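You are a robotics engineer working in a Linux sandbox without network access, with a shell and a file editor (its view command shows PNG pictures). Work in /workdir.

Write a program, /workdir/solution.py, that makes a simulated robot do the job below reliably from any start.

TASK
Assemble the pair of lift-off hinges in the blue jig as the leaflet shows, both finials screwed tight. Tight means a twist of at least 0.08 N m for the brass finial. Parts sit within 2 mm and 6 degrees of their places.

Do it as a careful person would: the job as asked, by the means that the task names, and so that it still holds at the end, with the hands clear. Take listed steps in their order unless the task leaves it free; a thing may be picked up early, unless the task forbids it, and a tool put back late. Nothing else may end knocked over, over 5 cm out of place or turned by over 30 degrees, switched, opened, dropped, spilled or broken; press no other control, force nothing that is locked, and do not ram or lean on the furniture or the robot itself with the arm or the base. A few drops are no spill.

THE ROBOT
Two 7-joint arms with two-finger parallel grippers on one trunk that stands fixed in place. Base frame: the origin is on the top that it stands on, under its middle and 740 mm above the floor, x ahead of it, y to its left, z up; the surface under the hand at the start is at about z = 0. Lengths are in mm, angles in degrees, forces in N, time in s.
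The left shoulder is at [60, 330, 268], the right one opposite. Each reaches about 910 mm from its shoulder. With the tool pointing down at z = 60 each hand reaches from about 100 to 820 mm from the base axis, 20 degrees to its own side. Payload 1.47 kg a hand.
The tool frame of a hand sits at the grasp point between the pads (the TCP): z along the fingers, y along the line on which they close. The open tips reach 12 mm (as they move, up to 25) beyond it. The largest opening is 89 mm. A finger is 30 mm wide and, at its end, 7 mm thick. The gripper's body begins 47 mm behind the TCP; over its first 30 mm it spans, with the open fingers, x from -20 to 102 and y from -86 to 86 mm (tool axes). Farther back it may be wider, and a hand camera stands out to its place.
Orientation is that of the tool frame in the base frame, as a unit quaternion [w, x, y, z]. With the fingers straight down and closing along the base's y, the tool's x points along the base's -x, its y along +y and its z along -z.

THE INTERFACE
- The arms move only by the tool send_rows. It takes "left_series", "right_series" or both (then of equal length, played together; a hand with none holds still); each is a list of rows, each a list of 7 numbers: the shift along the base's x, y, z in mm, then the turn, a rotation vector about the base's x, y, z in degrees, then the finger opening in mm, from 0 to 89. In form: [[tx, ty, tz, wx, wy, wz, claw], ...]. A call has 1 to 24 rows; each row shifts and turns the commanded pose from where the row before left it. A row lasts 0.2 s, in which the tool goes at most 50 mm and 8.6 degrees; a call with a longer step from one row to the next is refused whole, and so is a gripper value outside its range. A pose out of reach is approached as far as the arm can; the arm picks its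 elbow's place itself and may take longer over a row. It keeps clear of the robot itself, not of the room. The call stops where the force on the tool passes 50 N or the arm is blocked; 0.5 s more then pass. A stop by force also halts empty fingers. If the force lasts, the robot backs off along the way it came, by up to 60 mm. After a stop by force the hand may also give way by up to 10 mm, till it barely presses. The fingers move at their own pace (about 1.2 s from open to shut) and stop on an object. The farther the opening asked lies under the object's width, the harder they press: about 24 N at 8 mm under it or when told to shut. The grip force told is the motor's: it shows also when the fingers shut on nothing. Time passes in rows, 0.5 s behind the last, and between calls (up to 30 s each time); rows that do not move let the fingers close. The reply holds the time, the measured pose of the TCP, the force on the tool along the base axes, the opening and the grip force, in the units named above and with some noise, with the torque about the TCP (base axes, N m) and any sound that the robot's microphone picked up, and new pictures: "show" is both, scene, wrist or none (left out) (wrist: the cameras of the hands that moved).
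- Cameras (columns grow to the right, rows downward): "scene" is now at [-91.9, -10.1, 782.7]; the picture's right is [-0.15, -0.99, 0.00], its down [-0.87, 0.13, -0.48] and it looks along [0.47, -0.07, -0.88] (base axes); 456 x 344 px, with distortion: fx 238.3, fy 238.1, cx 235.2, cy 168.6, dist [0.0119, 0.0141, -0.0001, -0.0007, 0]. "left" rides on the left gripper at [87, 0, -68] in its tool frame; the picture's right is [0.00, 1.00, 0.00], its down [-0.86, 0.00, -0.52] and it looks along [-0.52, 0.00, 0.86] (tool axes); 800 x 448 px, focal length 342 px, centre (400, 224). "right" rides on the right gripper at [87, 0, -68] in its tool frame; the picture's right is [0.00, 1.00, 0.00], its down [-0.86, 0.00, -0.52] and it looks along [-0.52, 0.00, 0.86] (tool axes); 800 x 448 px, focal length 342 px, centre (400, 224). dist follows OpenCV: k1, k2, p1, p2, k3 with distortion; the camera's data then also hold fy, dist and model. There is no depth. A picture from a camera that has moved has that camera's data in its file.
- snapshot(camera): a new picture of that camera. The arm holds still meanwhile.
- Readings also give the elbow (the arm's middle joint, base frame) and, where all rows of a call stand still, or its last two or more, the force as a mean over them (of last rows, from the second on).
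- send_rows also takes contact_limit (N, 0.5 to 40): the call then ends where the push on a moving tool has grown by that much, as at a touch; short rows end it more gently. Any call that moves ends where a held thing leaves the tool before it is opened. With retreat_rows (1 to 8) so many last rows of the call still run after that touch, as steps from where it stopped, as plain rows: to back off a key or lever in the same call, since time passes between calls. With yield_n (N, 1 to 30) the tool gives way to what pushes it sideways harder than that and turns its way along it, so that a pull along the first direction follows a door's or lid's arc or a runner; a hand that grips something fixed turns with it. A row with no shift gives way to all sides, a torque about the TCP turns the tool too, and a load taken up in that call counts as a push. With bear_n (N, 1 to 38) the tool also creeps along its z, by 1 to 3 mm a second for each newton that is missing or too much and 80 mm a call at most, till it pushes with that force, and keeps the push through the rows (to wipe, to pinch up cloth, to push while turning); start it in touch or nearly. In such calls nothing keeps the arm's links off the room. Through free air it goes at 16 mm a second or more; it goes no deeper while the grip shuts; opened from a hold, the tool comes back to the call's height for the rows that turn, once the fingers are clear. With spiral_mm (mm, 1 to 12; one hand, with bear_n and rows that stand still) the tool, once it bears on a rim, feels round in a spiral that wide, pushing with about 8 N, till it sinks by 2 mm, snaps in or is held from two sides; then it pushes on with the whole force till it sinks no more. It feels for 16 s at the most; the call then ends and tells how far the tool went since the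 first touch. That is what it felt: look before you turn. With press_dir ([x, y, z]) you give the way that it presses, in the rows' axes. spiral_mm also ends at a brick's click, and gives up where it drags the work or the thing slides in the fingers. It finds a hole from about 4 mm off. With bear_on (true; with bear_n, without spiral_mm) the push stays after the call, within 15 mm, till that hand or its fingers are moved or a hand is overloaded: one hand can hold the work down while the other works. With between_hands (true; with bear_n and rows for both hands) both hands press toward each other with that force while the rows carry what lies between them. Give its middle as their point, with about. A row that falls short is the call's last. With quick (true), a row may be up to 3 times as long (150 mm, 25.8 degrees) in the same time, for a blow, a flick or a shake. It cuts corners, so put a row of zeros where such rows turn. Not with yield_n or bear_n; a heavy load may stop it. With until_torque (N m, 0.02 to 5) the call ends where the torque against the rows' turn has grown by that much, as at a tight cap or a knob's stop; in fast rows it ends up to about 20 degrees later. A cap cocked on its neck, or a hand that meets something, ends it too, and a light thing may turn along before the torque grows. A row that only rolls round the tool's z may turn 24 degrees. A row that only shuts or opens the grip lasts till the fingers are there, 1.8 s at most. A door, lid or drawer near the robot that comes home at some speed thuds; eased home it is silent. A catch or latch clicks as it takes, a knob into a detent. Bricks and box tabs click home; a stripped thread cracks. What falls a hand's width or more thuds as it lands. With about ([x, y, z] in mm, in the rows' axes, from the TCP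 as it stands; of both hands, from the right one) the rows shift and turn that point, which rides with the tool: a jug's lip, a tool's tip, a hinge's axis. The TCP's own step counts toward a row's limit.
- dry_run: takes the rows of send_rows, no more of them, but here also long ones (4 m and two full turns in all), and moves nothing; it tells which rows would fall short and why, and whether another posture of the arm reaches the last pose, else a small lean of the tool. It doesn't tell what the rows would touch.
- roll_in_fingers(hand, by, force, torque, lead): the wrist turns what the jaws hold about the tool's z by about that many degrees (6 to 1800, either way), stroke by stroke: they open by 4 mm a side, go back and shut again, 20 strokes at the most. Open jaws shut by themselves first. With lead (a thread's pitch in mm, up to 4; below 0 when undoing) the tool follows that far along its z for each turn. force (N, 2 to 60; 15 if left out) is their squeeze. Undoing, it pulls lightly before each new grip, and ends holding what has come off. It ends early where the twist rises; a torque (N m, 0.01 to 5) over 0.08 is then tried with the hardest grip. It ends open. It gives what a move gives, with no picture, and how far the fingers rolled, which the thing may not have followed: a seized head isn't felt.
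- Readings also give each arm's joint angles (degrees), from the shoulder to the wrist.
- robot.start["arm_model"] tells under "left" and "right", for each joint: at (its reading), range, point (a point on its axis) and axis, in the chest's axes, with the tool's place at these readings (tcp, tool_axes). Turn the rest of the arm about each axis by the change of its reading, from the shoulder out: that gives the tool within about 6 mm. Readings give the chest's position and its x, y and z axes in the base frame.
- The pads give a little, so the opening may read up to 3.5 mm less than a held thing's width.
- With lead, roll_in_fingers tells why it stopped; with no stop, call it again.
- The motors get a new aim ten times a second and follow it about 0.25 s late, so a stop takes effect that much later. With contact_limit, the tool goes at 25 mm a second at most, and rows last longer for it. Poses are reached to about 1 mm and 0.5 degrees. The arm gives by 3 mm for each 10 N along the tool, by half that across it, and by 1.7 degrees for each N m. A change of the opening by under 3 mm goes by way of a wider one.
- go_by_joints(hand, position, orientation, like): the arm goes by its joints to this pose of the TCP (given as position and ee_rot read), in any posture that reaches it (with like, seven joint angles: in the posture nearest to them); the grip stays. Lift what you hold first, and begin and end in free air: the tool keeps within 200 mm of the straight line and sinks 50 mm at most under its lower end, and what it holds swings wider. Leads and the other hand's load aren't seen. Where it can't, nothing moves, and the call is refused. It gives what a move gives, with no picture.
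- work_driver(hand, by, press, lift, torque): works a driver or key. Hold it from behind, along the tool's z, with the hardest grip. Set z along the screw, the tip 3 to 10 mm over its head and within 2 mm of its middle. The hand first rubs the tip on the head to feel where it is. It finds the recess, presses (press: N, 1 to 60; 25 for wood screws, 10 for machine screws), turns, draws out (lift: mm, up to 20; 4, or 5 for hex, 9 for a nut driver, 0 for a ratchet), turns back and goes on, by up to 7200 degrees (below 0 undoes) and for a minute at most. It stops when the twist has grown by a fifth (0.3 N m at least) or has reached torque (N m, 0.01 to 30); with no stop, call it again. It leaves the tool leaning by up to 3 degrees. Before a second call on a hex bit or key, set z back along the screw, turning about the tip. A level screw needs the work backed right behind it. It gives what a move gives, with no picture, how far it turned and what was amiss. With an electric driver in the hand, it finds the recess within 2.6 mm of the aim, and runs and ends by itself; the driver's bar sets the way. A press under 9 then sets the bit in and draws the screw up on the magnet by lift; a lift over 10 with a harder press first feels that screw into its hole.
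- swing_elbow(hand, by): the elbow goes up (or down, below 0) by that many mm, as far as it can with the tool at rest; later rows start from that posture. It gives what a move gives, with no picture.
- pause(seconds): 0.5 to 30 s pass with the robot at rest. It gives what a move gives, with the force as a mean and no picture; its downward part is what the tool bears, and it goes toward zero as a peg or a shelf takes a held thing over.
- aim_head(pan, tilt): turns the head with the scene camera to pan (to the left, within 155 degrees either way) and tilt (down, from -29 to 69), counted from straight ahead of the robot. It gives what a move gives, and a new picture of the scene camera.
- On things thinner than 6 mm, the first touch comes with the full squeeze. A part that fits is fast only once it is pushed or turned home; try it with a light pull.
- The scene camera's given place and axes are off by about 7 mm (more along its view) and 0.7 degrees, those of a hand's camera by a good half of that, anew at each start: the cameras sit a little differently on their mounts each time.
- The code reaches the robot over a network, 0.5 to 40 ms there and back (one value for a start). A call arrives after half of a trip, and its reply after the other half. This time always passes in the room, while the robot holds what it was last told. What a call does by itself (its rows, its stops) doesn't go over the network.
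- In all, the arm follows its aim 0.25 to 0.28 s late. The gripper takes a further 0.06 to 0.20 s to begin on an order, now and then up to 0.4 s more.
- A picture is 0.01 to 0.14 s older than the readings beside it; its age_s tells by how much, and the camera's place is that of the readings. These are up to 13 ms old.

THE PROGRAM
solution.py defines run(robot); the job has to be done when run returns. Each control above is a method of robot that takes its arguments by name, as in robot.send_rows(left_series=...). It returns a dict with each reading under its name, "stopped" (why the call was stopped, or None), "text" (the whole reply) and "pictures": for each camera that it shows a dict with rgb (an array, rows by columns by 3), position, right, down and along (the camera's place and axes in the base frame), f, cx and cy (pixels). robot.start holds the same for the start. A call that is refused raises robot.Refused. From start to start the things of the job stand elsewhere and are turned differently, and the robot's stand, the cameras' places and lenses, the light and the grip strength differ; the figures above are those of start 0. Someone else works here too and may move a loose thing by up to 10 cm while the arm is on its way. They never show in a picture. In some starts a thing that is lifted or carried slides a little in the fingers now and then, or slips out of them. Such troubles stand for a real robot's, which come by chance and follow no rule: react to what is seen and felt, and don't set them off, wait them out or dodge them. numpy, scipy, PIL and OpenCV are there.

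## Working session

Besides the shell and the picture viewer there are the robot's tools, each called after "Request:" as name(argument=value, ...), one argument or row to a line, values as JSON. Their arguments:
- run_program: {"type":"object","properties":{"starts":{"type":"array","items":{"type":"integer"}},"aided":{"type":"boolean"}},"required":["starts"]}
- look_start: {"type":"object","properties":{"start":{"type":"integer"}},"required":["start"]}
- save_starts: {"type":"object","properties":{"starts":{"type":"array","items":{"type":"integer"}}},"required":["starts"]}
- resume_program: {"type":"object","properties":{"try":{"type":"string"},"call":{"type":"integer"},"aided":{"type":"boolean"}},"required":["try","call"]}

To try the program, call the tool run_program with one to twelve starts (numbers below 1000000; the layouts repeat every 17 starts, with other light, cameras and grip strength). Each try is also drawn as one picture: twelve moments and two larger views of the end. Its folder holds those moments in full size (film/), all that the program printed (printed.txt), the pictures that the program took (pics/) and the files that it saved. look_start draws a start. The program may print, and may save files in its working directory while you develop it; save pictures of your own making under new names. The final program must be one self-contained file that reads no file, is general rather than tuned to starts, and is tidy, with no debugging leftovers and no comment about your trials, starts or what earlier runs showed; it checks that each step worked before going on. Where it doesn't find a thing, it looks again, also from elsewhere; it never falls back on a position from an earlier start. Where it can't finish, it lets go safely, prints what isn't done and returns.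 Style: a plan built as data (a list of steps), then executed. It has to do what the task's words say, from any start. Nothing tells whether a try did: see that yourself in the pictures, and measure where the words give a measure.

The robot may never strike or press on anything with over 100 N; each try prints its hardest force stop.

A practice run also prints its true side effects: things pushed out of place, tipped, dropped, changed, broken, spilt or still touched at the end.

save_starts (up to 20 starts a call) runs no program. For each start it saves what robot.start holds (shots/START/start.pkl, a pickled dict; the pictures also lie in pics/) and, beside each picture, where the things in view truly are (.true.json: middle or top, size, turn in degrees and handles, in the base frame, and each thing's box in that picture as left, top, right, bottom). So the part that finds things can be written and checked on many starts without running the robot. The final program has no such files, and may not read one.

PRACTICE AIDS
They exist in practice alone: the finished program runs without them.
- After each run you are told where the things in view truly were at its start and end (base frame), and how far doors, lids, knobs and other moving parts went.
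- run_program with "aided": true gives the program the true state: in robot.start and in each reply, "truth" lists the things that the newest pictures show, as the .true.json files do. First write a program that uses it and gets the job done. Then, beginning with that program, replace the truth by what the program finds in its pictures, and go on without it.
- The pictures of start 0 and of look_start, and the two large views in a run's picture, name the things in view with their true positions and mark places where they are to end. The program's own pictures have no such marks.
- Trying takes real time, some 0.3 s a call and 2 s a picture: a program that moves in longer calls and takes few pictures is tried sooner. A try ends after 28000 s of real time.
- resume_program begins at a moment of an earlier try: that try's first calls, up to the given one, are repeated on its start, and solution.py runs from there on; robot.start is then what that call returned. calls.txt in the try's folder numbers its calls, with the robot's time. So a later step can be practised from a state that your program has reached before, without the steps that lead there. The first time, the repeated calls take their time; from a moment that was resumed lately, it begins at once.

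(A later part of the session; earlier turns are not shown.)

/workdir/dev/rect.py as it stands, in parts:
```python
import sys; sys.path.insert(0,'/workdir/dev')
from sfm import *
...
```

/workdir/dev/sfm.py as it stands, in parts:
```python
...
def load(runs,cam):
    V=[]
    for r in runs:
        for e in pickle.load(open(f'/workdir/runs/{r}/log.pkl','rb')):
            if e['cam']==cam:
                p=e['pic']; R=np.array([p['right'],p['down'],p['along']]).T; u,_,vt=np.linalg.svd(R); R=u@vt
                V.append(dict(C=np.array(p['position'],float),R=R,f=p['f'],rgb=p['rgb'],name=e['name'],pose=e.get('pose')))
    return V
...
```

View /tmp/a.png

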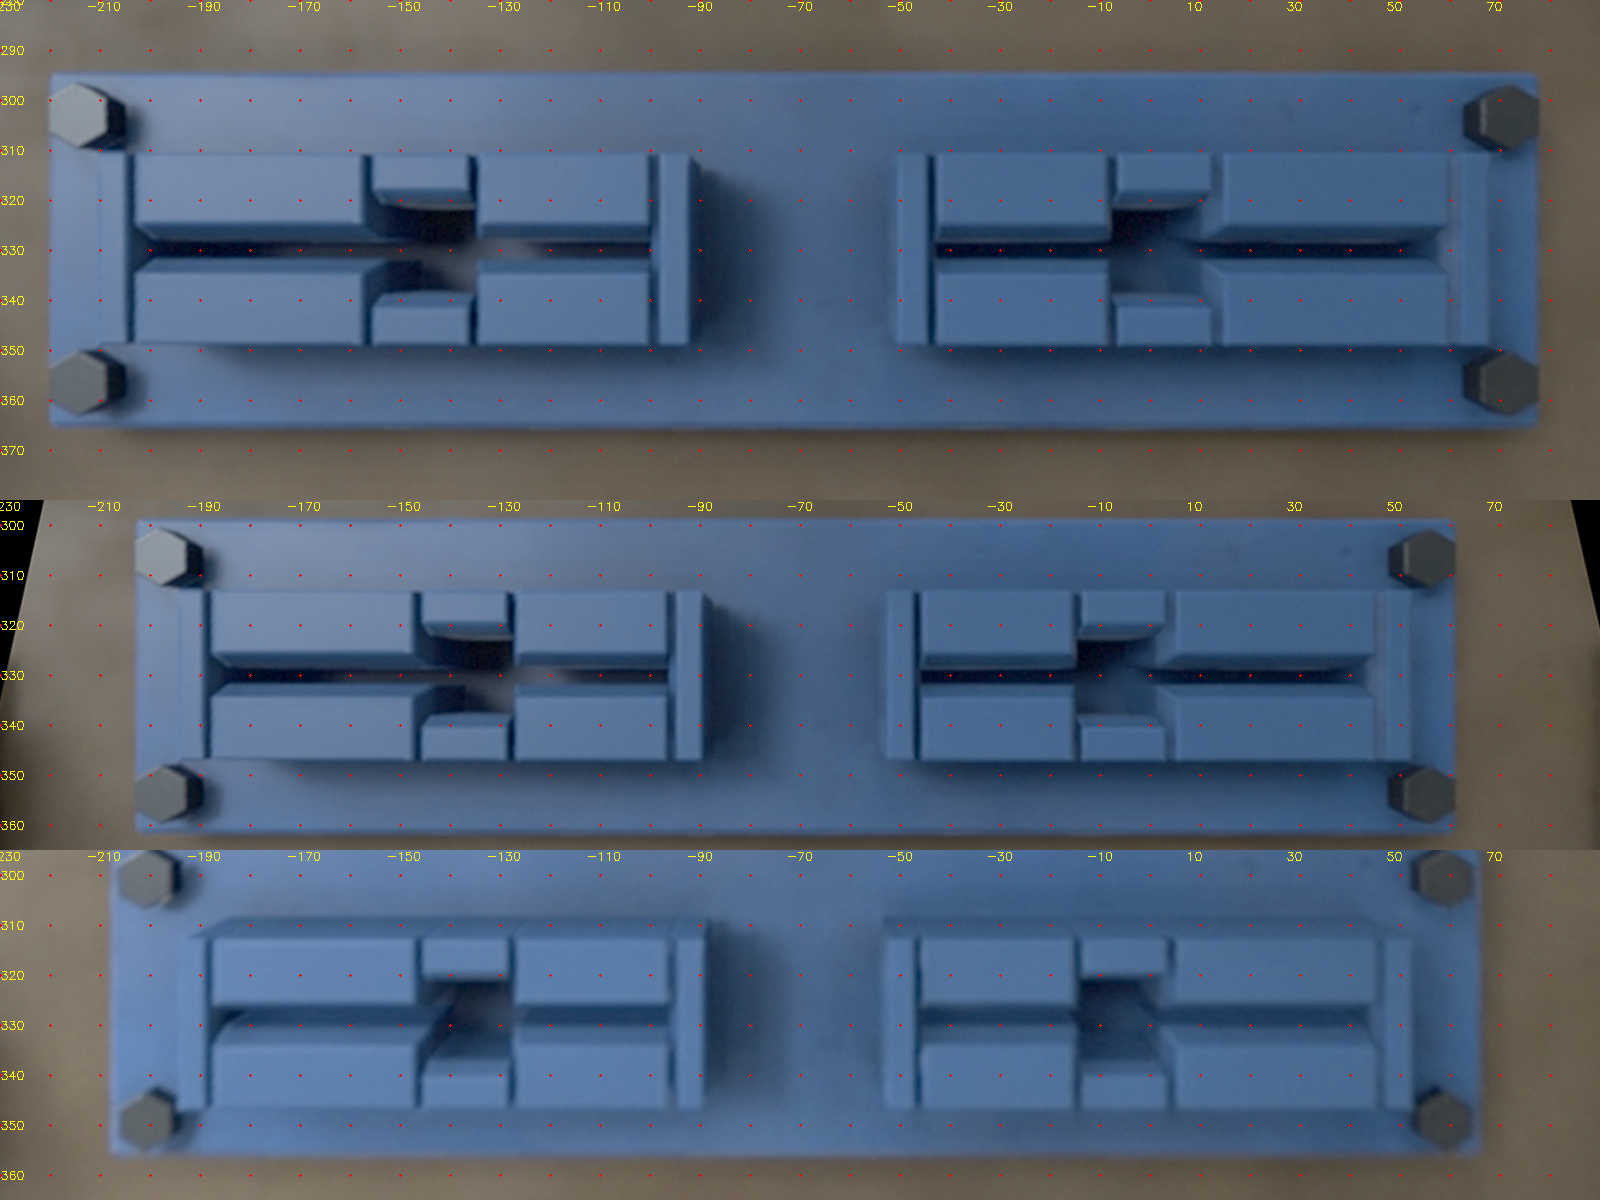

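View /tmp/b.png

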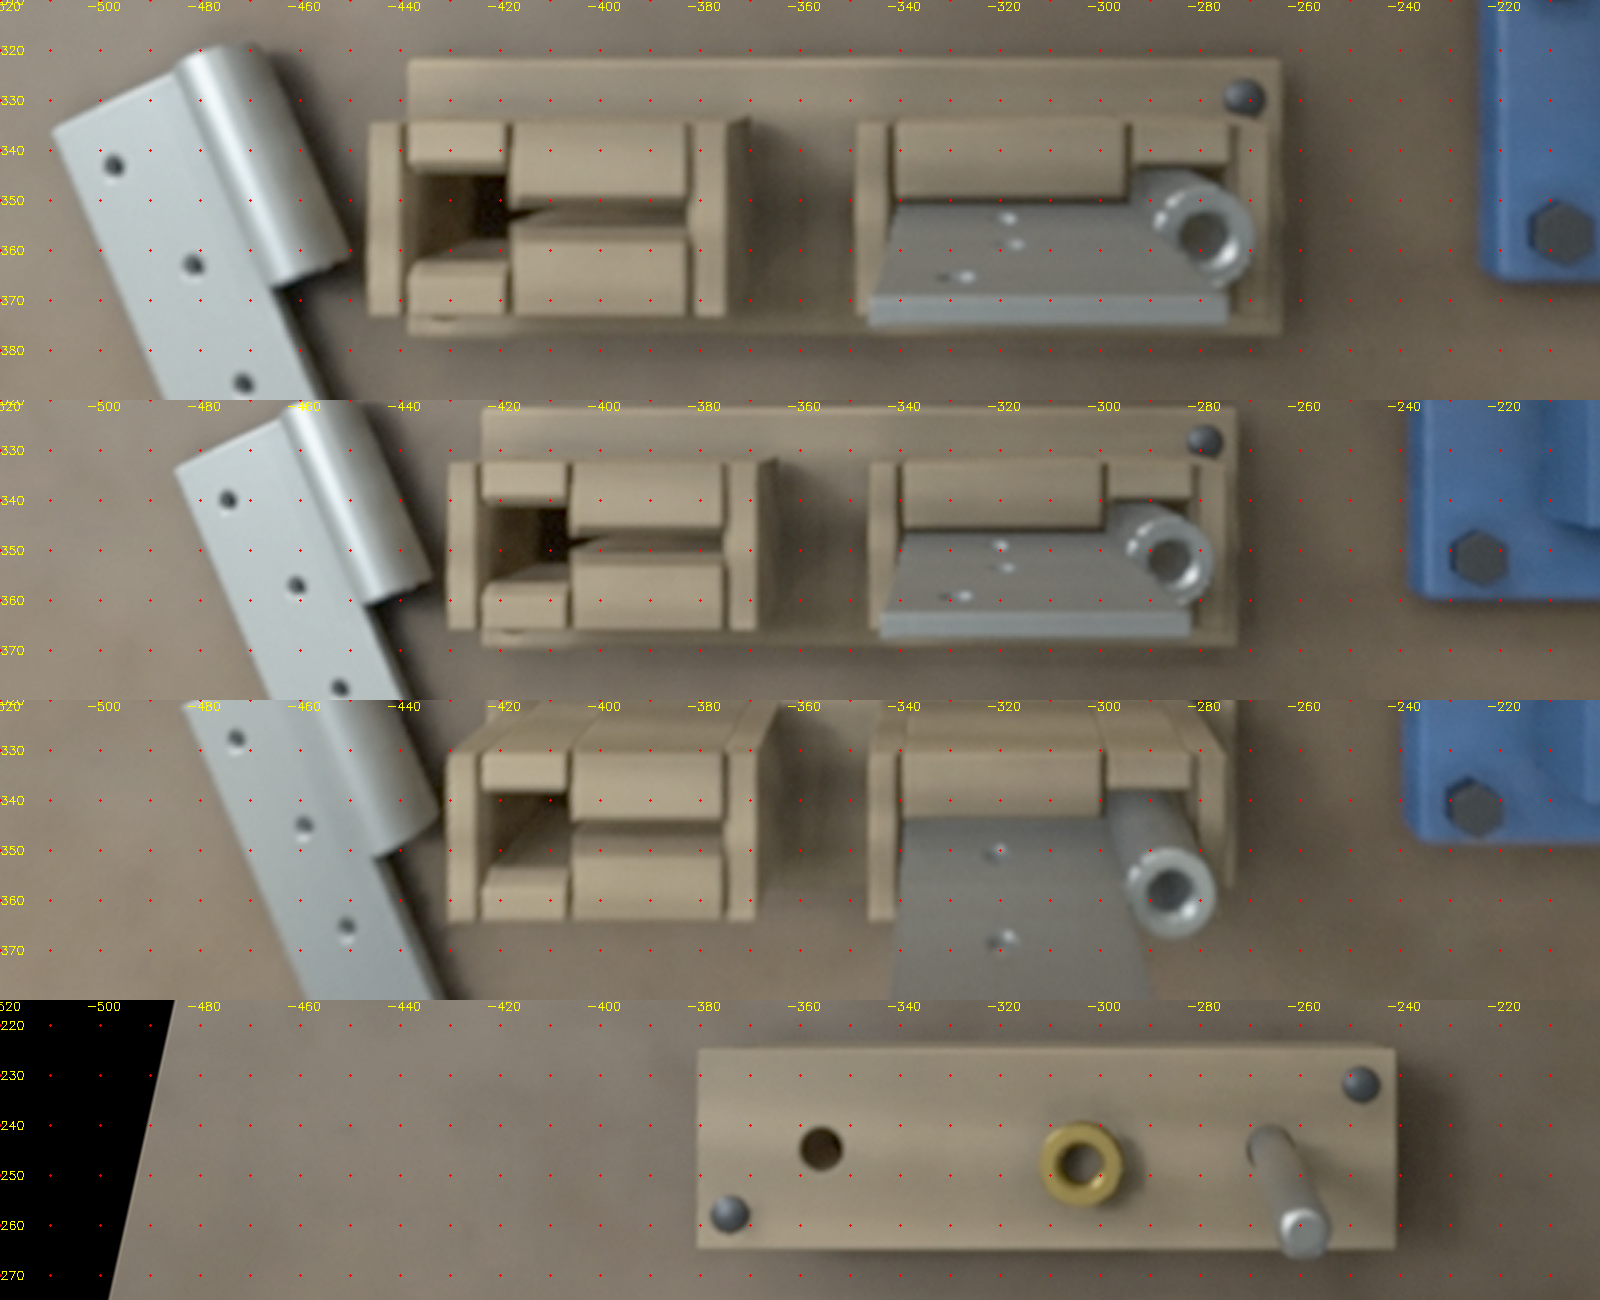

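```bash
mkdir -p /workdir/src && cd /workdir && cat > src/10_geometry.py <<'EOF'
import itertools
import math

import cv2
import numpy as np
from scipy.spatial.transform import Rotation

X, Y, Z = np.eye(3)
HANDS = ("left", "right")


# ---------------------------------------------------------------- geometry

def vec(*values):
    return np.array(values, float)


def unit(v):
    v = np.asarray(v, float)
    return v / np.maximum(np.linalg.norm(v, axis=-1, keepdims=True), 1e-9)


def norm(v):
    return float(np.linalg.norm(v))


def turn(axis, degrees):
    return Rotation.from_rotvec(unit(axis) * math.radians(degrees)).as_matrix()


def from_rotvec(degrees):
    return Rotation.from_rotvec(np.radians(degrees)).as_matrix()


def to_rotvec(R):
    return np.degrees(Rotation.from_matrix(R).as_rotvec())


def angle_between(a, b):
    return math.degrees(math.acos(np.clip(unit(a) @ unit(b), -1, 1)))


def axes_from(z, x):
    """The right-handed axes with this z, and with x as near to the given one as can be."""
    z = unit(z)
    y = np.cross(z, x)
    if norm(y) < 1e-6:
        y = np.cross(z, np.roll(z, 1) + vec(0.1, 0.2, 0.3))
    y = unit(y)
    return np.column_stack([np.cross(y, z), y, z])


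class Pose:
    """A rigid placement: axes R and origin p."""

    def __init__(self, R=None, p=(0, 0, 0)):
        self.R = np.eye(3) if R is None else np.array(R, float)
        self.p = np.array(p, float)

    def __matmul__(self, other):
        return Pose(self.R @ other.R, self.R @ other.p + self.p)

    def inv(self):
        return Pose(self.R.T, -self.R.T @ self.p)

    def at(self, points):
        return np.asarray(points, float) @ self.R.T + self.p

    def local(self, points):
        return (np.asarray(points, float) - self.p) @ self.R

    def shifted(self, by):
        return Pose(self.R, self.p + by)

    def nudged(self, step):
        """Moved by three lengths and three angles in its own axes."""
        return self @ Pose(from_rotvec(step[3:]), step[:3])

    def step_to(self, other):
        between = self.inv() @ other
        return np.r_[between.p, to_rotvec(between.R)]

    def toward(self, other, share):
        spin = to_rotvec(other.R @ self.R.T)
        return Pose(from_rotvec(spin * share) @ self.R, self.p + (other.p - self.p) * share)


class Shape:
    """A rigid thing: the edges that pictures show of it, and the solids that it is made of."""

    def __init__(self):
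        self.lines, self.circles, self.rods, self.domes, self.boxes = [], [], [], [], []

    def loop(self, *corners):
        self.lines += [(vec(*a), vec(*b)) for a, b in zip(corners, corners[1:] + corners[:1])]

    def box(self, a, b, edges="all"):
        lo, hi = np.minimum(a, b).astype(float), np.maximum(a, b).astype(float)
        self.boxes.append((lo, hi))
        ring = [(lo[0], lo[1]), (hi[0], lo[1]), (hi[0], hi[1]), (lo[0], hi[1])]
        if edges:
            self.loop(*[(x, y, hi[2]) for x, y in ring])
        if edges == "all":
            self.loop(*[(x, y, lo[2]) for x, y in ring])
            self.lines += [(vec(x, y, lo[2]), vec(x, y, hi[2])) for x, y in ring]

    def circle(self, centre, radius, axis=Z):
        self.circles.append((vec(*centre), radius, axes_from(axis, X)))

    def rod(self, z0, z1, radius, chamfer=0.0):
        """A cylinder round the shape's z axis."""
        self.rods.append((z0, z1, radius))
        for z, inward in ((z0, chamfer), (z1, -chamfer)):
            self.circle((0, 0, z + inward), radius)

    def outline(self, eye, spacing):
        """Points and tangents on all edges and silhouettes, as seen from eye (own axes)."""
        lines = list(self.lines)
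        reach = max(norm(eye[:2]), 1e-6)
        for z0, z1, radius in self.rods:
            spread = math.acos(min(radius / reach, 1.0))
            for side in (-spread, spread):
                a = math.atan2(eye[1], eye[0]) + side
                foot = vec(radius * math.cos(a), radius * math.sin(a), 0)
                lines.append((foot + z0 * Z, foot + z1 * Z))
        circles = list(self.circles)
        for z, radius in self.domes:
            sight = eye - z * Z
            near = radius / norm(sight)
            circles.append((z * Z + sight * near ** 2, radius * math.sqrt(1 - near ** 2), axes_from(sight, X)))
        points, tangents = [], []
        for a, b in lines:
            count = max(1, int(norm(b - a) / spacing + 0.37))
            points.append(a + np.outer((np.arange(count) + 0.5) / count, b - a))
            tangents.append(np.tile(unit(b - a), (count, 1)))
        for centre, radius, axes in circles:
            count = max(8, int(2 * math.pi * radius / spacing + 0.37))
            a = np.arange(count) * 2 * math.pi / count
            points.append(centre + radius * np.c_[np.cos(a), np.sin(a)] @ axes[:, :2].T)
            tangents.append(np.c_[-np.sin(a), np.cos(a)] @ axes[:, :2].T)
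        return np.vstack(points), np.vstack(tangents)

    def hides(self, points, eye, swell=-0.2):
        """Which points lie behind one of the solids, grown by swell, as seen from eye (own axes)."""
        sight = eye - points
        sight = np.where(np.abs(sight) < 1e-9, 1e-9, sight)
        hidden = np.zeros(len(points), bool)

        def slab(lo, hi, columns):
            a = (lo - swell - points[:, columns]) / sight[:, columns]
            b = (hi + swell - points[:, columns]) / sight[:, columns]
            return np.minimum(a, b).max(axis=1), np.maximum(a, b).min(axis=1)

        def round_span(offset, direction, radius):
            aa = (direction ** 2).sum(axis=1)
            middle = -(offset * direction).sum(axis=1) / aa
            half = np.sqrt(np.maximum(middle ** 2 - ((offset ** 2).sum(axis=1) - (radius + swell) ** 2) / aa, 0))
            return middle - half, middle + half

        spans = [slab(lo, hi, slice(0, 3)) for lo, hi in self.boxes]
        for z0, z1, radius in self.rods:
            (a, b), (c, d) = slab(z0, z1, slice(2, 3)), round_span(points[:, :2], sight[:, :2], radius)
            spans.append((np.maximum(a, c), np.minimum(b, d)))
        spans += [round_span(points - z * Z, sight, radius) for z, radius in self.domes]
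        for enter, leave in spans:
            hidden |= np.maximum(enter, 0) < np.minimum(leave, 1) - 1e-9
        return hidden

    def distance(self, points):
        """The signed distance of points (own axes) from the solids."""
        def boxed(q):
            return np.linalg.norm(np.maximum(q, 0), axis=-1) + np.minimum(q.max(axis=-1), 0)

        gaps = [boxed(np.maximum(lo - points, points - hi)) for lo, hi in self.boxes]
        radial, height = np.hypot(points[..., 0], points[..., 1]), points[..., 2]
        gaps += [boxed(np.stack([radial - r, np.maximum(z0 - height, height - z1)], -1)) for z0, z1, r in self.rods]
        gaps += [np.hypot(radial, height - z) - r for z, r in self.domes]
        return np.min(gaps, axis=0)
EOF
cat > dev/dims.py <<'EOF'
import sys; sys.path.insert(0,'/workdir/dev')
exec(open('/workdir/src/10_geometry.py').read())
from sfm import load
from scipy.optimize import least_squares
import pickle
def feat(rgb):
    a=(rgb.astype(np.float32)/255+0.01)**0.6
    l=cv2.GaussianBlur(a.mean(2),(0,0),0.6)
    c1=cv2.GaussianBlur(a[...,0]-a[...,2],(0,0),1.0); c2=cv2.GaussianBlur(a[...,1]-(a[...,0]+a[...,2])/2,(0,0),1.0)
    return np.dstack([l,c1*0.6,c2*0.6])
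def edges(F,uv,n,reach):
    s=np.arange(-reach-1,reach+1.01,0.5); t=np.c_[-n[:,1],n[:,0]]
    prof=0
    for k in (-1.5,0,1.5):
        q=(uv+k*t)[:,None,:]+s[None,:,None]*n[:,None,:]
        prof=prof+cv2.remap(F,q[...,0].astype(np.float32),q[...,1].astype(np.float32),cv2.INTER_CUBIC,borderMode=cv2.BORDER_REPLICATE)/3
    g=np.linalg.norm(prof[:,2:]-prof[:,:-2],axis=2); s=s[1:-1]
    pk=(g[:,1:-1]>g[:,:-2])&(g[:,1:-1]>=g[:,2:])
    sc=pk*np.sqrt(g[:,1:-1])*np.exp(-0.5*(s[1:-1]/(0.6*reach))**2)
    i=sc.argmax(1)+1; r=np.arange(len(uv)); a,b,c=g[r,i-1],g[r,i],g[r,i+1]
    off=s[i]+0.25*(a-c)/np.minimum(a-2*b+c,-1e-9)
    ok=sc.max(1)>0
    return np.where(ok,off,0),b*ok
def proj(cam,P,f=341.8):
    q=cam.local(P); return q[:,:2]/q[:,2:]*f+[399.5,223.5]
def fingermask(uv,w=89):
    u=np.abs(uv[:,0]-400); v=uv[:,1]
    return (v>283)&(u>115)&(u<185+(v-283)*1.0)
def solve(build,par,free,V,reaches=(6,4,3,2,2),spacing=2.5,mask=fingermask,verbose=True,f0=0.012):
    par=dict(par)
    for v in V:
        if 'F' not in v: v['F']=feat(v['rgb'])
    def cams(par): return [Pose(v['R'],v['C']).nudged(vec(*[par[f"{v.get('h','c')}{i}"] for i in range(6)])) for v in V]
    for reach in reaches:
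        obs=[]; B=build(par); CS=cams(par)
        for vi,(v,cam) in enumerate(zip(V,CS)):
            for bi,(sh,pose) in enumerate(B):
                if not(sh.lines or sh.circles): continue
                P,T=sh.outline(pose.local(cam.p),spacing); Pw=pose.at(P); Tw=T@pose.R.T
                ok=cam.local(Pw)[:,2]>30; uv=proj(cam,Pw,341.8+par.get('f',0)); d=proj(cam,Pw+0.1*Tw,341.8+par.get('f',0))-uv
                ok&=(uv[:,0]>8)&(uv[:,0]<792)&(uv[:,1]>8)&(uv[:,1]<440)&(np.linalg.norm(d,axis=1)>0.03)
                if mask: ok&=~mask(uv)
                if not ok.any(): continue
                for s2,p2 in B: ok[ok]&=~s2.hides(p2.local(Pw[ok]),p2.local(cam.p))
                if ok.sum()<3: continue
                n=unit(d[ok])[:,::-1]*[1,-1]; off,g=edges(v['F'],uv[ok],n,reach)
                w=g/(g+f0*2)*(g>f0/2)
                obs.append((vi,bi,ok,n,(uv[ok]*n).sum(1)+off,w,len(P)))
        def res(x):
            p=dict(par); p.update(zip(free,x)); B=build(p); CS=cams(p); out=[]
            for vi,bi,ok,n,t,w,N in obs:
                sh,pose=B[bi]; P,_=sh.outline(pose.local(CS[vi].p),spacing)
                if len(P)!=N: out.append(np.full(len(t),np.nan)); continue
                out.append((proj(CS[vi],pose.at(P[ok]),341.8+p.get('f',0))*n).sum(1)-t)
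            return np.concatenate(out)
        x=np.array([par[k] for k in free],float); W=np.concatenate([o[5] for o in obs]); r0=res(x)
        J=np.nan_to_num(np.array([(res(x+1e-4*e)-r0)/1e-4 for e in np.eye(len(x))]).T); dx=np.zeros(len(x))
        for it in range(15):
            r=r0+J@dx; w=W**2/(1+(r/(0.15*reach))**2); H=J.T@(J*w[:,None])+np.eye(len(x))*0.05; dx=np.linalg.solve(H,-J.T@(w*r0))
        par.update(zip(free,x+dx))
        if verbose: print('reach',reach,'n',len(r),'med',np.median(np.abs(r[W>0.3])).round(3))
    sd=np.sqrt(np.diag(np.linalg.inv(H)))*0.5
    if verbose: print(' '.join(f'{k}={par[k]:.2f}({s:.2f})' for k,s in zip(free,sd)))
    return par,cams(par)
def draw(v,cam,B,box=None,sc=3,spacing=1.5):
    im=cv2.resize((255*(v['rgb'][...,::-1]/255.)**0.6).astype(np.uint8),None,fx=sc,fy=sc,interpolation=cv2.INTER_CUBIC)
    for sh,pose in B:
        if not(sh.lines or sh.circles): continue
        P,_=sh.outline(pose.local(cam.p),spacing); Pw=pose.at(P); ok=cam.local(Pw)[:,2]>20
        for s2,p2 in B: ok&=~s2.hides(p2.local(Pw),p2.local(cam.p))
        for u,w in (proj(cam,Pw[ok])+0.5)*sc-0.5:
            if 0<=u<im.shape[1]-1 and 0<=w<im.shape[0]-1: im[int(round(w)),int(round(u))]=(0,0,255)
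    return im if box is None else im[box[1]*sc:box[3]*sc,box[0]*sc:box[2]*sc]
EOF
cat > dev/d1.py <<'EOF'
from dims import *
V=load(['003_start0','004_start0','006_start0'],'right')
def build(p):
    j=Shape(); j.box((-p['bx'],-p['by'],0),(p['bx'],p['by'],p['bz']))
    T=p['tz']; W=p['w']
    for s in (1,-1):
        j.box((-W,s*p['e0'],10),(W,s*p['e1'],T),'top'); j.box((-W,s*p['o0'],10),(W,s*p['o1'],T),'top')
        for t in (1,-1):
            j.box((t*p['sl'],s*p['d0'],10),(t*W,s*p['d1'],T),'top')
            j.box((t*p['pk'],s*p['k0'],10),(t*W,s*p['k1'],T),'top')
            j.box((t*p['sl'],s*p['f0'],10),(t*W,s*p['f1'],T),'top')
    r=Shape(); r.box((-p['rx'],p['r0'],0),(p['rx'],p['r1'],p['rz']))
    T=p['rt']; W=p['rw']
    for a,b in (('a0','a1'),('b0','b1'),('g0','g1'),('h0','h1')): r.box((-W,p[a],8),(W,p[b],T),'top')
    for t in (1,-1):
        for a,b,x in (('m0','m1','pk'),('n0','n1','sl'),('q0','q1','sl'),('s0','s1','pk')): r.box((t*p[x],p[a],8),(t*W,p[b],T),'top')
    k=Shape(); k.box((-p['kx'],p['ka'],0),(p['kx'],p['kb'],p['kz'])); k.circle((0,p['hy'],p['kz']),p['hr'])
    pin=Shape(); pin.rod(24,p['pz'],p['pr'])
    ring=Shape(); ring.rod(24,p['gz'],p['gr']); ring.circle((0,0,p['gz']),p['gi'])
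    L=Shape(); L.rod(0,p['kl'],p['kr']); L.circle((0,0,p['kl']),p['ki']); L.box((p['l0'],-p['lt'],0),(p['l1'],p['lt'],p['lh']))
    D=Shape(); D.rod(p['dk'],p['dh'],p['dr']); D.box((p['D0'],-p['dt'],0),(p['D1'],p['dt'],p['dh']))
    for x,z in (('hx0','hz0'),('hx1','hz1'),('hx2','hz2'),('hx3','hz3')):
        for t in (1,-1): D.circle((p[x],t*p['dt'],p[z]),p['dhr'],Y)
    J=Pose(turn(Z,p['jyaw']+1e-9),(p['jx'],p['jy'],p['jz']))
    DP=Pose(axes_from(vec(-.92,-.39,0),vec(.39,-.92,-.17)),(412,-446,8)).nudged(vec(*[p[f'DP{i}'] for i in range(6)]))
    return [(j,J),(r,J@Pose(None,(p['rX'],0,0))),(k,J@Pose(None,(p['kX'],0,0))),(pin,Pose(None,(p['px'],p['py'],0))),(ring,Pose(None,(p['gx'],p['gy'],0))),
      (L,Pose(turn(Z,-90),(p['lx'],p['ly'],8))),(D,DP)]
par=dict(bx=35.5,by=149,bz=10,tz=28,w=17,e0=19,e1=24.5,o0=118.5,o1=123.5,sl=4,pk=10,d0=26,d1=56.5,k0=58,k1=75,f0=76.5,f1=117,
 rx=27.5,r0=-368.5,r1=-194,rz=8,rt=44,rw=17,a0=-359,a1=-354,b0=-304,b1=-299,g0=-276,g1=-271,h0=-211,h1=-206,m0=-352,m1=-335.5,n0=-334,n1=-305,q0=-269.5,q1=-230,s0=-228.5,s1=-212.5,
 kx=20,ka=-311,kb=-171,kz=24,hy=-285,hr=4.3,pz=84,pr=4,gz=30,gr=8,gi=4.5,kl=47,kr=8,ki=5,l0=8,l1=50,lt=1.5,lh=100,
 jyaw=0,jx=330,jy=-70,jz=0,rX=20,kX=-85,px=245,py=-265,gx=247,gy=-303,lx=350,ly=-288,
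 dk=53,dh=100,dr=8,D0=8,D1=40,dt=1.5,hx0=29,hz0=11,hx1=22,hz1=37,hx2=22,hz2=63,hx3=29,hz3=89,dhr=2.2,**{f'DP{i}':0 for i in range(6)},f=0)
par.update({f'c{i}':x for i,x in enumerate([1.52,-0.03,0.35,-0.15,0.07,-0.107])})
if __name__=='__main__':
    VV=V[1:5]+V[7:25]
    par,cams=solve(build,par,[f'DP{i}' for i in range(6)],VV,(14,10,6,4))
    par,cams=solve(build,par,[k for k in par if k not in('jz','f','DP2')],VV,(5,3,2,2))
    pickle.dump(par,open('/tmp/par.pkl','wb'))
    B=build(par)
    cv2.imwrite('/tmp/a.png',np.vstack([draw(VV[1],cams[1],B,(30,50,560,240)),draw(VV[4],cams[4],B,(50,30,580,260))]))
    par,cams=solve(build,par,[k for k in par if k not in('DP2',)],VV,(2,))
EOF
cd dev; time python3 d1.py
```

```text
reach 14 n 26077 med 0.944
reach 10 n 26042 med 0.796
reach 6 n 26043 med 0.678
reach 4 n 26039 med 0.636
DP0=-6.03(0.05) DP1=-1.49(0.07) DP2=-4.28(0.02) DP3=-0.24(0.05) DP4=-0.70(0.04) DP5=0.81(0.07)
reach 5 n 26038 med 0.326
reach 3 n 26157 med 0.274
reach 2 n 26232 med 0.264
reach 2 n 26287 med 0.259
bx=35.99(0.01) by=149.84(0.03) bz=8.80(0.05) tz=27.48(0.04) w=17.02(0.01) e0=18.27(0.04) e1=23.78(0.03) o0=118.26(0.04) o1=123.56(0.05) sl=4.22(0.01) pk=10.21(0.03) d0=25.52(0.03) d1=55.85(0.03) k0=57.55(0.04) k1=74.48(0.04) f0=76.26(0.04) f1=116.48(0.04) rx=27.80(0.02) r0=-367.58(0.05) r1=-192.21(0.04) rz=7.10(0.07) rt=37.10(0.10) rw=16.82(0.03) a0=-360.88(0.08) a1=-355.23(0.07) b0=-303.60(0.06) b1=-298.14(0.05) g0=-275.31(0.06) g1=-269.97(0.07) h0=-208.26(0.08) h1=-206.38(0.11) m0=-353.72(0.10) m1=-336.92(0.11) n0=-335.42(0.08) n1=-305.31(0.07) q0=-268.37(0.07) q1=-228.36(0.07) s0=-226.83(0.10) s1=-210.04(0.11) kx=20.15(0.02) ka=-310.05(0.06) kb=-169.86(0.04) kz=23.37(0.05) hy=-285.07(0.08) hr=3.96(0.06) pz=83.35(0.16) pr=3.72(0.02) gz=29.42(0.07) gr=7.86(0.03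) gi=4.20(0.05) kl=46.21(0.07) kr=8.16(0.03) ki=3.89(0.05) l0=8.06(0.08) l1=49.97(0.08) lt=1.65(0.02) lh=99.51(0.08) jyaw=0.00(0.00) jx=329.80(0.01) jy=-71.23(0.01) rX=19.84(0.03) kX=-85.04(0.03) px=244.99(0.03) py=-265.73(0.04) gx=246.91(0.04) gy=-303.83(0.04) lx=349.83(0.02) ly=-289.23(0.04) dk=52.83(0.05) dh=100.39(0.04) dr=8.01(0.03) D0=8.40(0.05) D1=40.07(0.08) dt=1.28(0.04) hx0=29.81(0.13) hz0=12.27(0.10) hx1=22.07(0.11) hz1=37.20(0.09) hx2=22.06(0.11) hz2=63.17(0.09) hx3=29.93(0.12) hz3=88.12(0.09) dhr=2.01(0.03) DP0=-6.72(0.07) DP1=-1.19(0.08) DP3=0.07(0.06) DP4=-0.20(0.05) DP5=1.20(0.16) c0=1.58(0.03) c1=-0.29(0.03) c2=0.40(0.03) c3=-0.22(0.01) c4=0.07(0.00) c5=-0.14(0.00)
reach 2 n 26481 med 0.252
bx=36.01(0.01) by=149.94(0.03) bz=7.86(0.09) tz=26.62(0.08) w=17.02(0.01) e0=18.28(0.04) e1=23.78(0.03) o0=118.26(0.04) o1=123.57(0.05) sl=4.22(0.01) pk=10.17(0.03) d0=25.52(0.03) d1=55.86(0.03) k0=57.56(0.04) k1=74.49(0.04) f0=76.26(0.04) f1=116.48(0.04) rx=27.85(0.02) r0=-367.55(0.05) r1=-192.11(0.04) rz=6.21(0.09) rt=35.37(0.09) rw=16.92(0.02) a0=-361.38(0.05) a1=-355.67(0.05) b0=-303.82(0.06) b1=-298.34(0.05) g0=-275.40(0.05) g1=-270.00(0.06) h0=-208.05(0.07) h1=-207.32(0.06) m0=-354.11(0.06) m1=-337.31(0.08) n0=-335.75(0.07) n1=-305.53(0.06) q0=-268.42(0.07) q1=-228.21(0.07) s0=-227.52(0.09) s1=-209.78(0.08) kx=20.16(0.02) ka=-310.02(0.06) kb=-169.82(0.04) kz=22.61(0.08) hy=-285.05(0.08) hr=3.96(0.06) pz=83.48(0.16) pr=3.72(0.02) gz=29.56(0.07) gr=7.85(0.03) gi=4.20(0.05) kl=46.35(0.07) kr=8.17(0.03) ki=3.89(0.05) l0=8.05(0.08) l1=49.97(0.08) lt=1.66(0.02) lh=99.60(0.08) jyaw=0.00(0.00) jx=329.81(0.01) jy=-71.24(0.01) jz=0.97(0.08) rX=19.89(0.03) kX=-85.00(0.03) px=244.98(0.03) py=-265.71(0.04) gx=246.89(0.04) gy=-303.83(0.04) lx=349.84(0.02) ly=-289.24(0.04) dk=52.83(0.05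) dh=100.39(0.04) dr=8.01(0.02) D0=8.41(0.05) D1=40.09(0.08) dt=1.30(0.04) hx0=29.84(0.13) hz0=12.28(0.10) hx1=22.07(0.11) hz1=37.22(0.09) hx2=22.09(0.11) hz2=63.17(0.09) hx3=29.98(0.11) hz3=88.15(0.09) dhr=2.01(0.03) DP0=-6.75(0.07) DP1=-1.08(0.08) DP3=0.07(0.06) DP4=-0.21(0.05) DP5=1.17(0.16) f=-0.06(0.11) c0=1.61(0.02) c1=-0.23(0.03) c2=0.31(0.07) c3=-0.21(0.01) c4=0.07(0.00) c5=-0.13(0.00)
real	0m35.444s
user	0m36.450s
sys	0m0.316s
```

View /tmp/a.png

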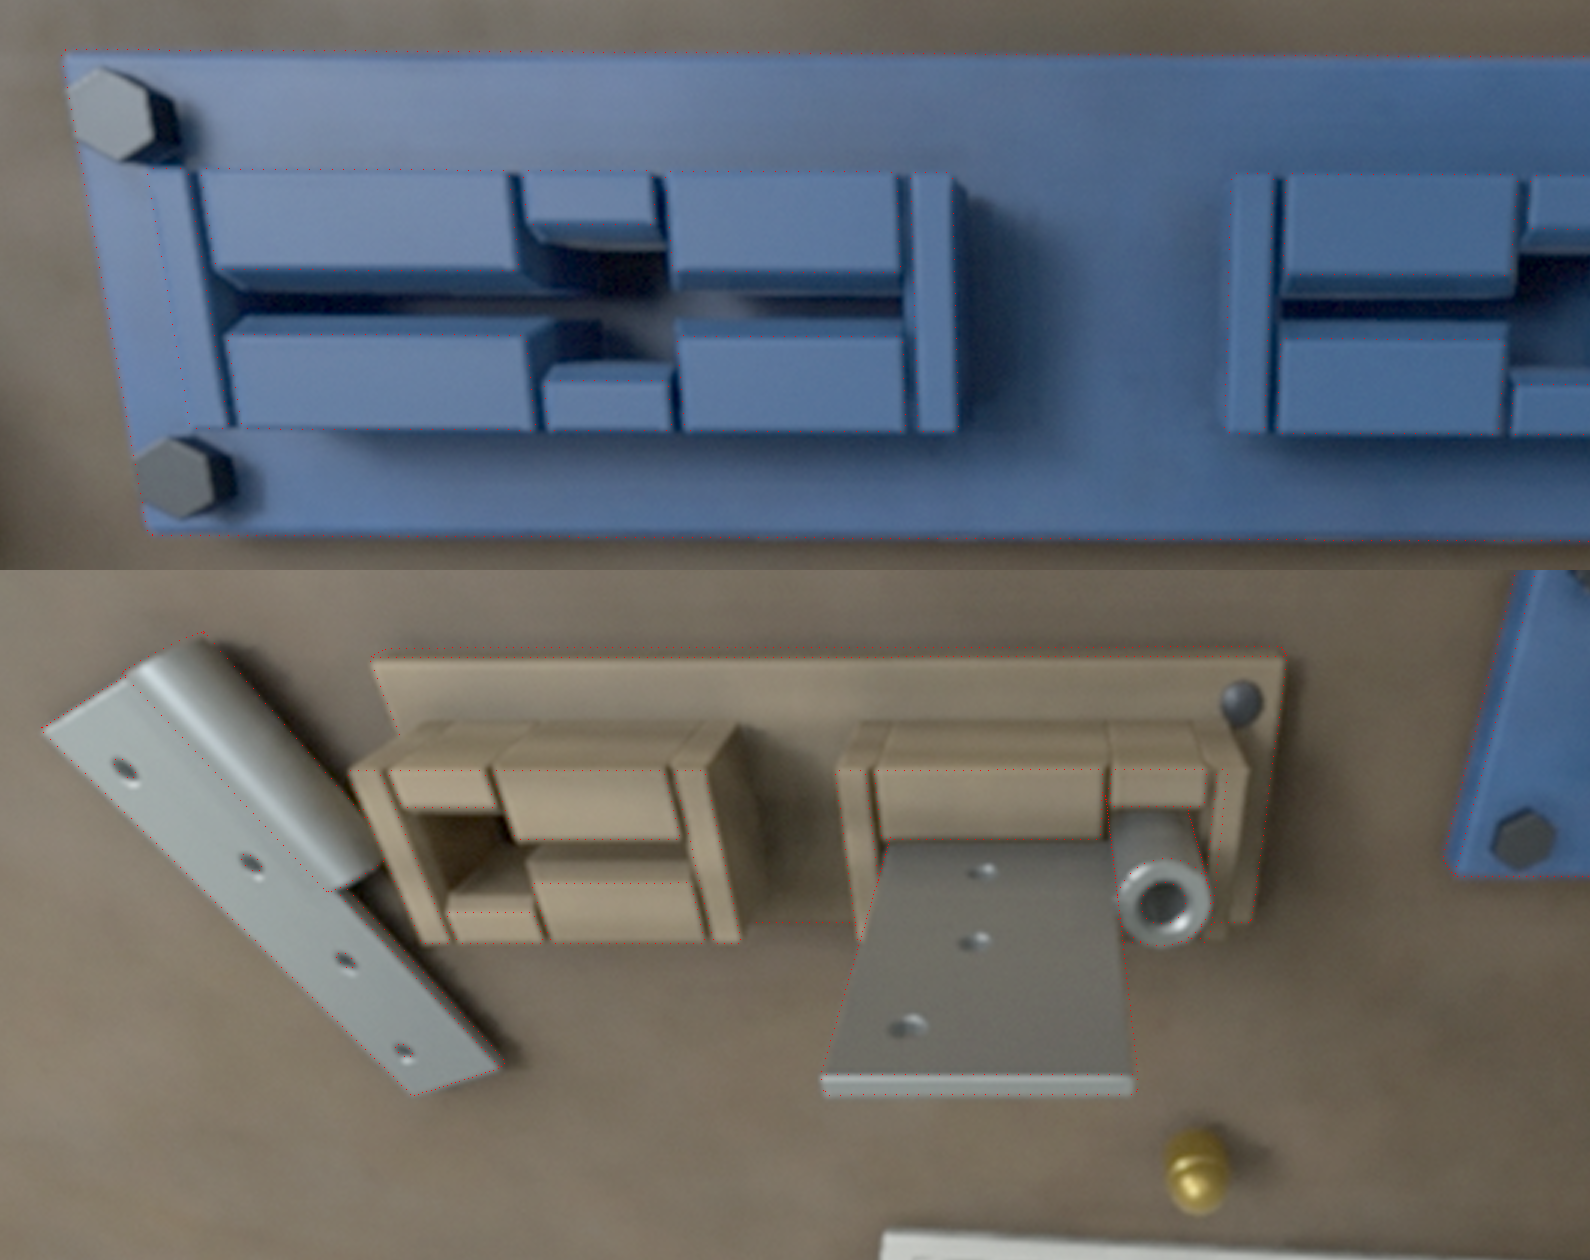

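```bash
cd /workdir/dev && cat > /tmp/t.py <<'EOF'
import pickle,numpy as np
from scipy.spatial.transform import Rotation as Rot
A=[]
for s in range(37):
    d=pickle.load(open(f'/workdir/shots/{s}/start.pkl','rb')); P=d.get('pictures',d)
    for h in('left','right'):
        q=d[h+'_ee_rot']; R=Rot.from_quat([*q[1:],q[0]]).as_matrix(); p=P[h]
        Rc=np.array([p['right'],p['down'],p['along']]).T
        m=d['arm_model'][h]
        A.append(np.r_[R.T@(p['position']-np.array(d[h+'_position'])),Rot.from_matrix(R.T@Rc).as_euler('xyz',degrees=True), np.array(m['tcp'])+d['chest position']-np.array(d[h+'_position'])])
A=np.array(A); np.set_printoptions(suppress=True,precision=3); print(A.mean(0),A.std(0)); print(A[:8])
EOF
python3 /tmp/t.py
cat > d2.py <<'EOF'
from dims import *
V=load(['006_start0'],'right')[-7:]
MOUNT=Pose(Rotation.from_euler('xyz',[-31.15,0,90],degrees=True).as_matrix(),(86.5,0,-67.7))
def tip(w): return 12+math.sqrt(55**2-((w-18)/2)**2)-42.04
par=dict(x0=-15,x1=15,y0=0,yc=0,z1=0,L=37,t=2,bx0=-16,bx1=16,bt=7,bz=0,bL=40)
par.update({f'c{i}':x for i,x in enumerate([1.58,-0.29,0.40,-0.22,0.07,-0.14])})
ims=[]
for v in V[:5]:
    w=v['pose'][2]; v['R'],v['C']=MOUNT.R,MOUNT.p
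    def build(p):
        s=Shape()
        for t in(1,-1):
            y=p['yc']+t*(w/2+p['y0']); z=tip(w)+p['z1']
            s.box((p['x0'],y,z-p['L']),(p['x1'],y+t*p['t'],z),None)
            s.lines+=[(vec(p['x0'],y,z-p['L']),vec(p['x0'],y,z-3)),(vec(p['x0']+3,y,z),vec(p['x1']-3,y,z)),(vec(p['x1'],y,z-3),vec(p['x1'],y,z-p['L']+3))]
            y=p['yc']+t*(w/2+p['bt'])
            s.lines+=[(vec(p['bx1'],y,z-3),vec(p['bx1'],y,z-14)),(vec(p['bx1'],y,z+p['bz']),vec(p['bx1'],y-t*4,z+p['bz']))]
        return [(s,Pose())]
    cam=Pose(v['R'],v['C']).nudged(vec(*[par[f'c{i}'] for i in range(6)]))
    ims.append(draw(v,cam,build(par),(160,250,640,448),3,0.7))
    p2,cams=solve(build,par,['x0','x1','yc','z1','bt','bz'],[v],(5,3,2),spacing=1,mask=None); print(w)
cv2.imwrite('/tmp/a.png',np.vstack([ims[0],ims[3]]))
EOF
python3 d2.py | grep -v reach
```

```text
[ 86.685  -0.004 -67.913 -31.143  -0.007  90.01   -0.022   0.065   0.03 ] [0.544 0.503 0.594 0.044 0.051 0.054 0.135 0.146 0.159]
[[ 86.4     0.3   -68.7   -31.123  -0.045  90.047  -0.3     0.3     0.1  ]
 [ 86.5    -0.5   -67.5   -31.134  -0.074  90.057  -0.1     0.3     0.1  ]
 [ 86.264  -0.164 -68.273 -31.091  -0.126  89.892   0.      0.1    -0.1  ]
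 [ 87.3    -0.275 -67.6   -31.164  -0.072  89.849   0.1     0.      0.   ]
 [ 86.7     0.2   -68.5   -31.198  -0.022  90.064  -0.1     0.      0.   ]
 [ 85.865   0.028 -67.672 -31.124  -0.04   89.974   0.      0.      0.1  ]
 [ 86.8     0.7   -68.9   -31.167   0.024  89.987   0.      0.4     0.6  ]
 [ 85.6     0.4   -67.4   -31.164   0.025  89.977   0.1     0.2     0.1  ]]
x0=-14.00(0.07) x1=14.96(0.05) yc=-0.03(0.02) z1=-1.45(0.05) bt=6.69(0.05) bz=0.61(0.52)
88.9
x0=-13.84(0.08) x1=15.04(0.06) yc=-0.04(0.02) z1=-1.62(0.07) bt=6.69(0.05) bz=-0.97(0.13)
69.9
x0=-13.38(0.10) x1=15.41(0.07) yc=-0.04(0.02) z1=-1.97(0.14) bt=6.73(0.04) bz=2.33(0.29)
49.8
x0=-13.26(0.19) x1=15.52(0.12) yc=-0.03(0.02) z1=-2.15(0.19) bt=6.68(0.04) bz=3.21(0.29)
30.0
x0=-11.85(0.33) x1=16.34(0.22) yc=-0.01(0.02) z1=-3.57(0.35) bt=6.68(0.04) bz=1.11(0.37)
15.9
```

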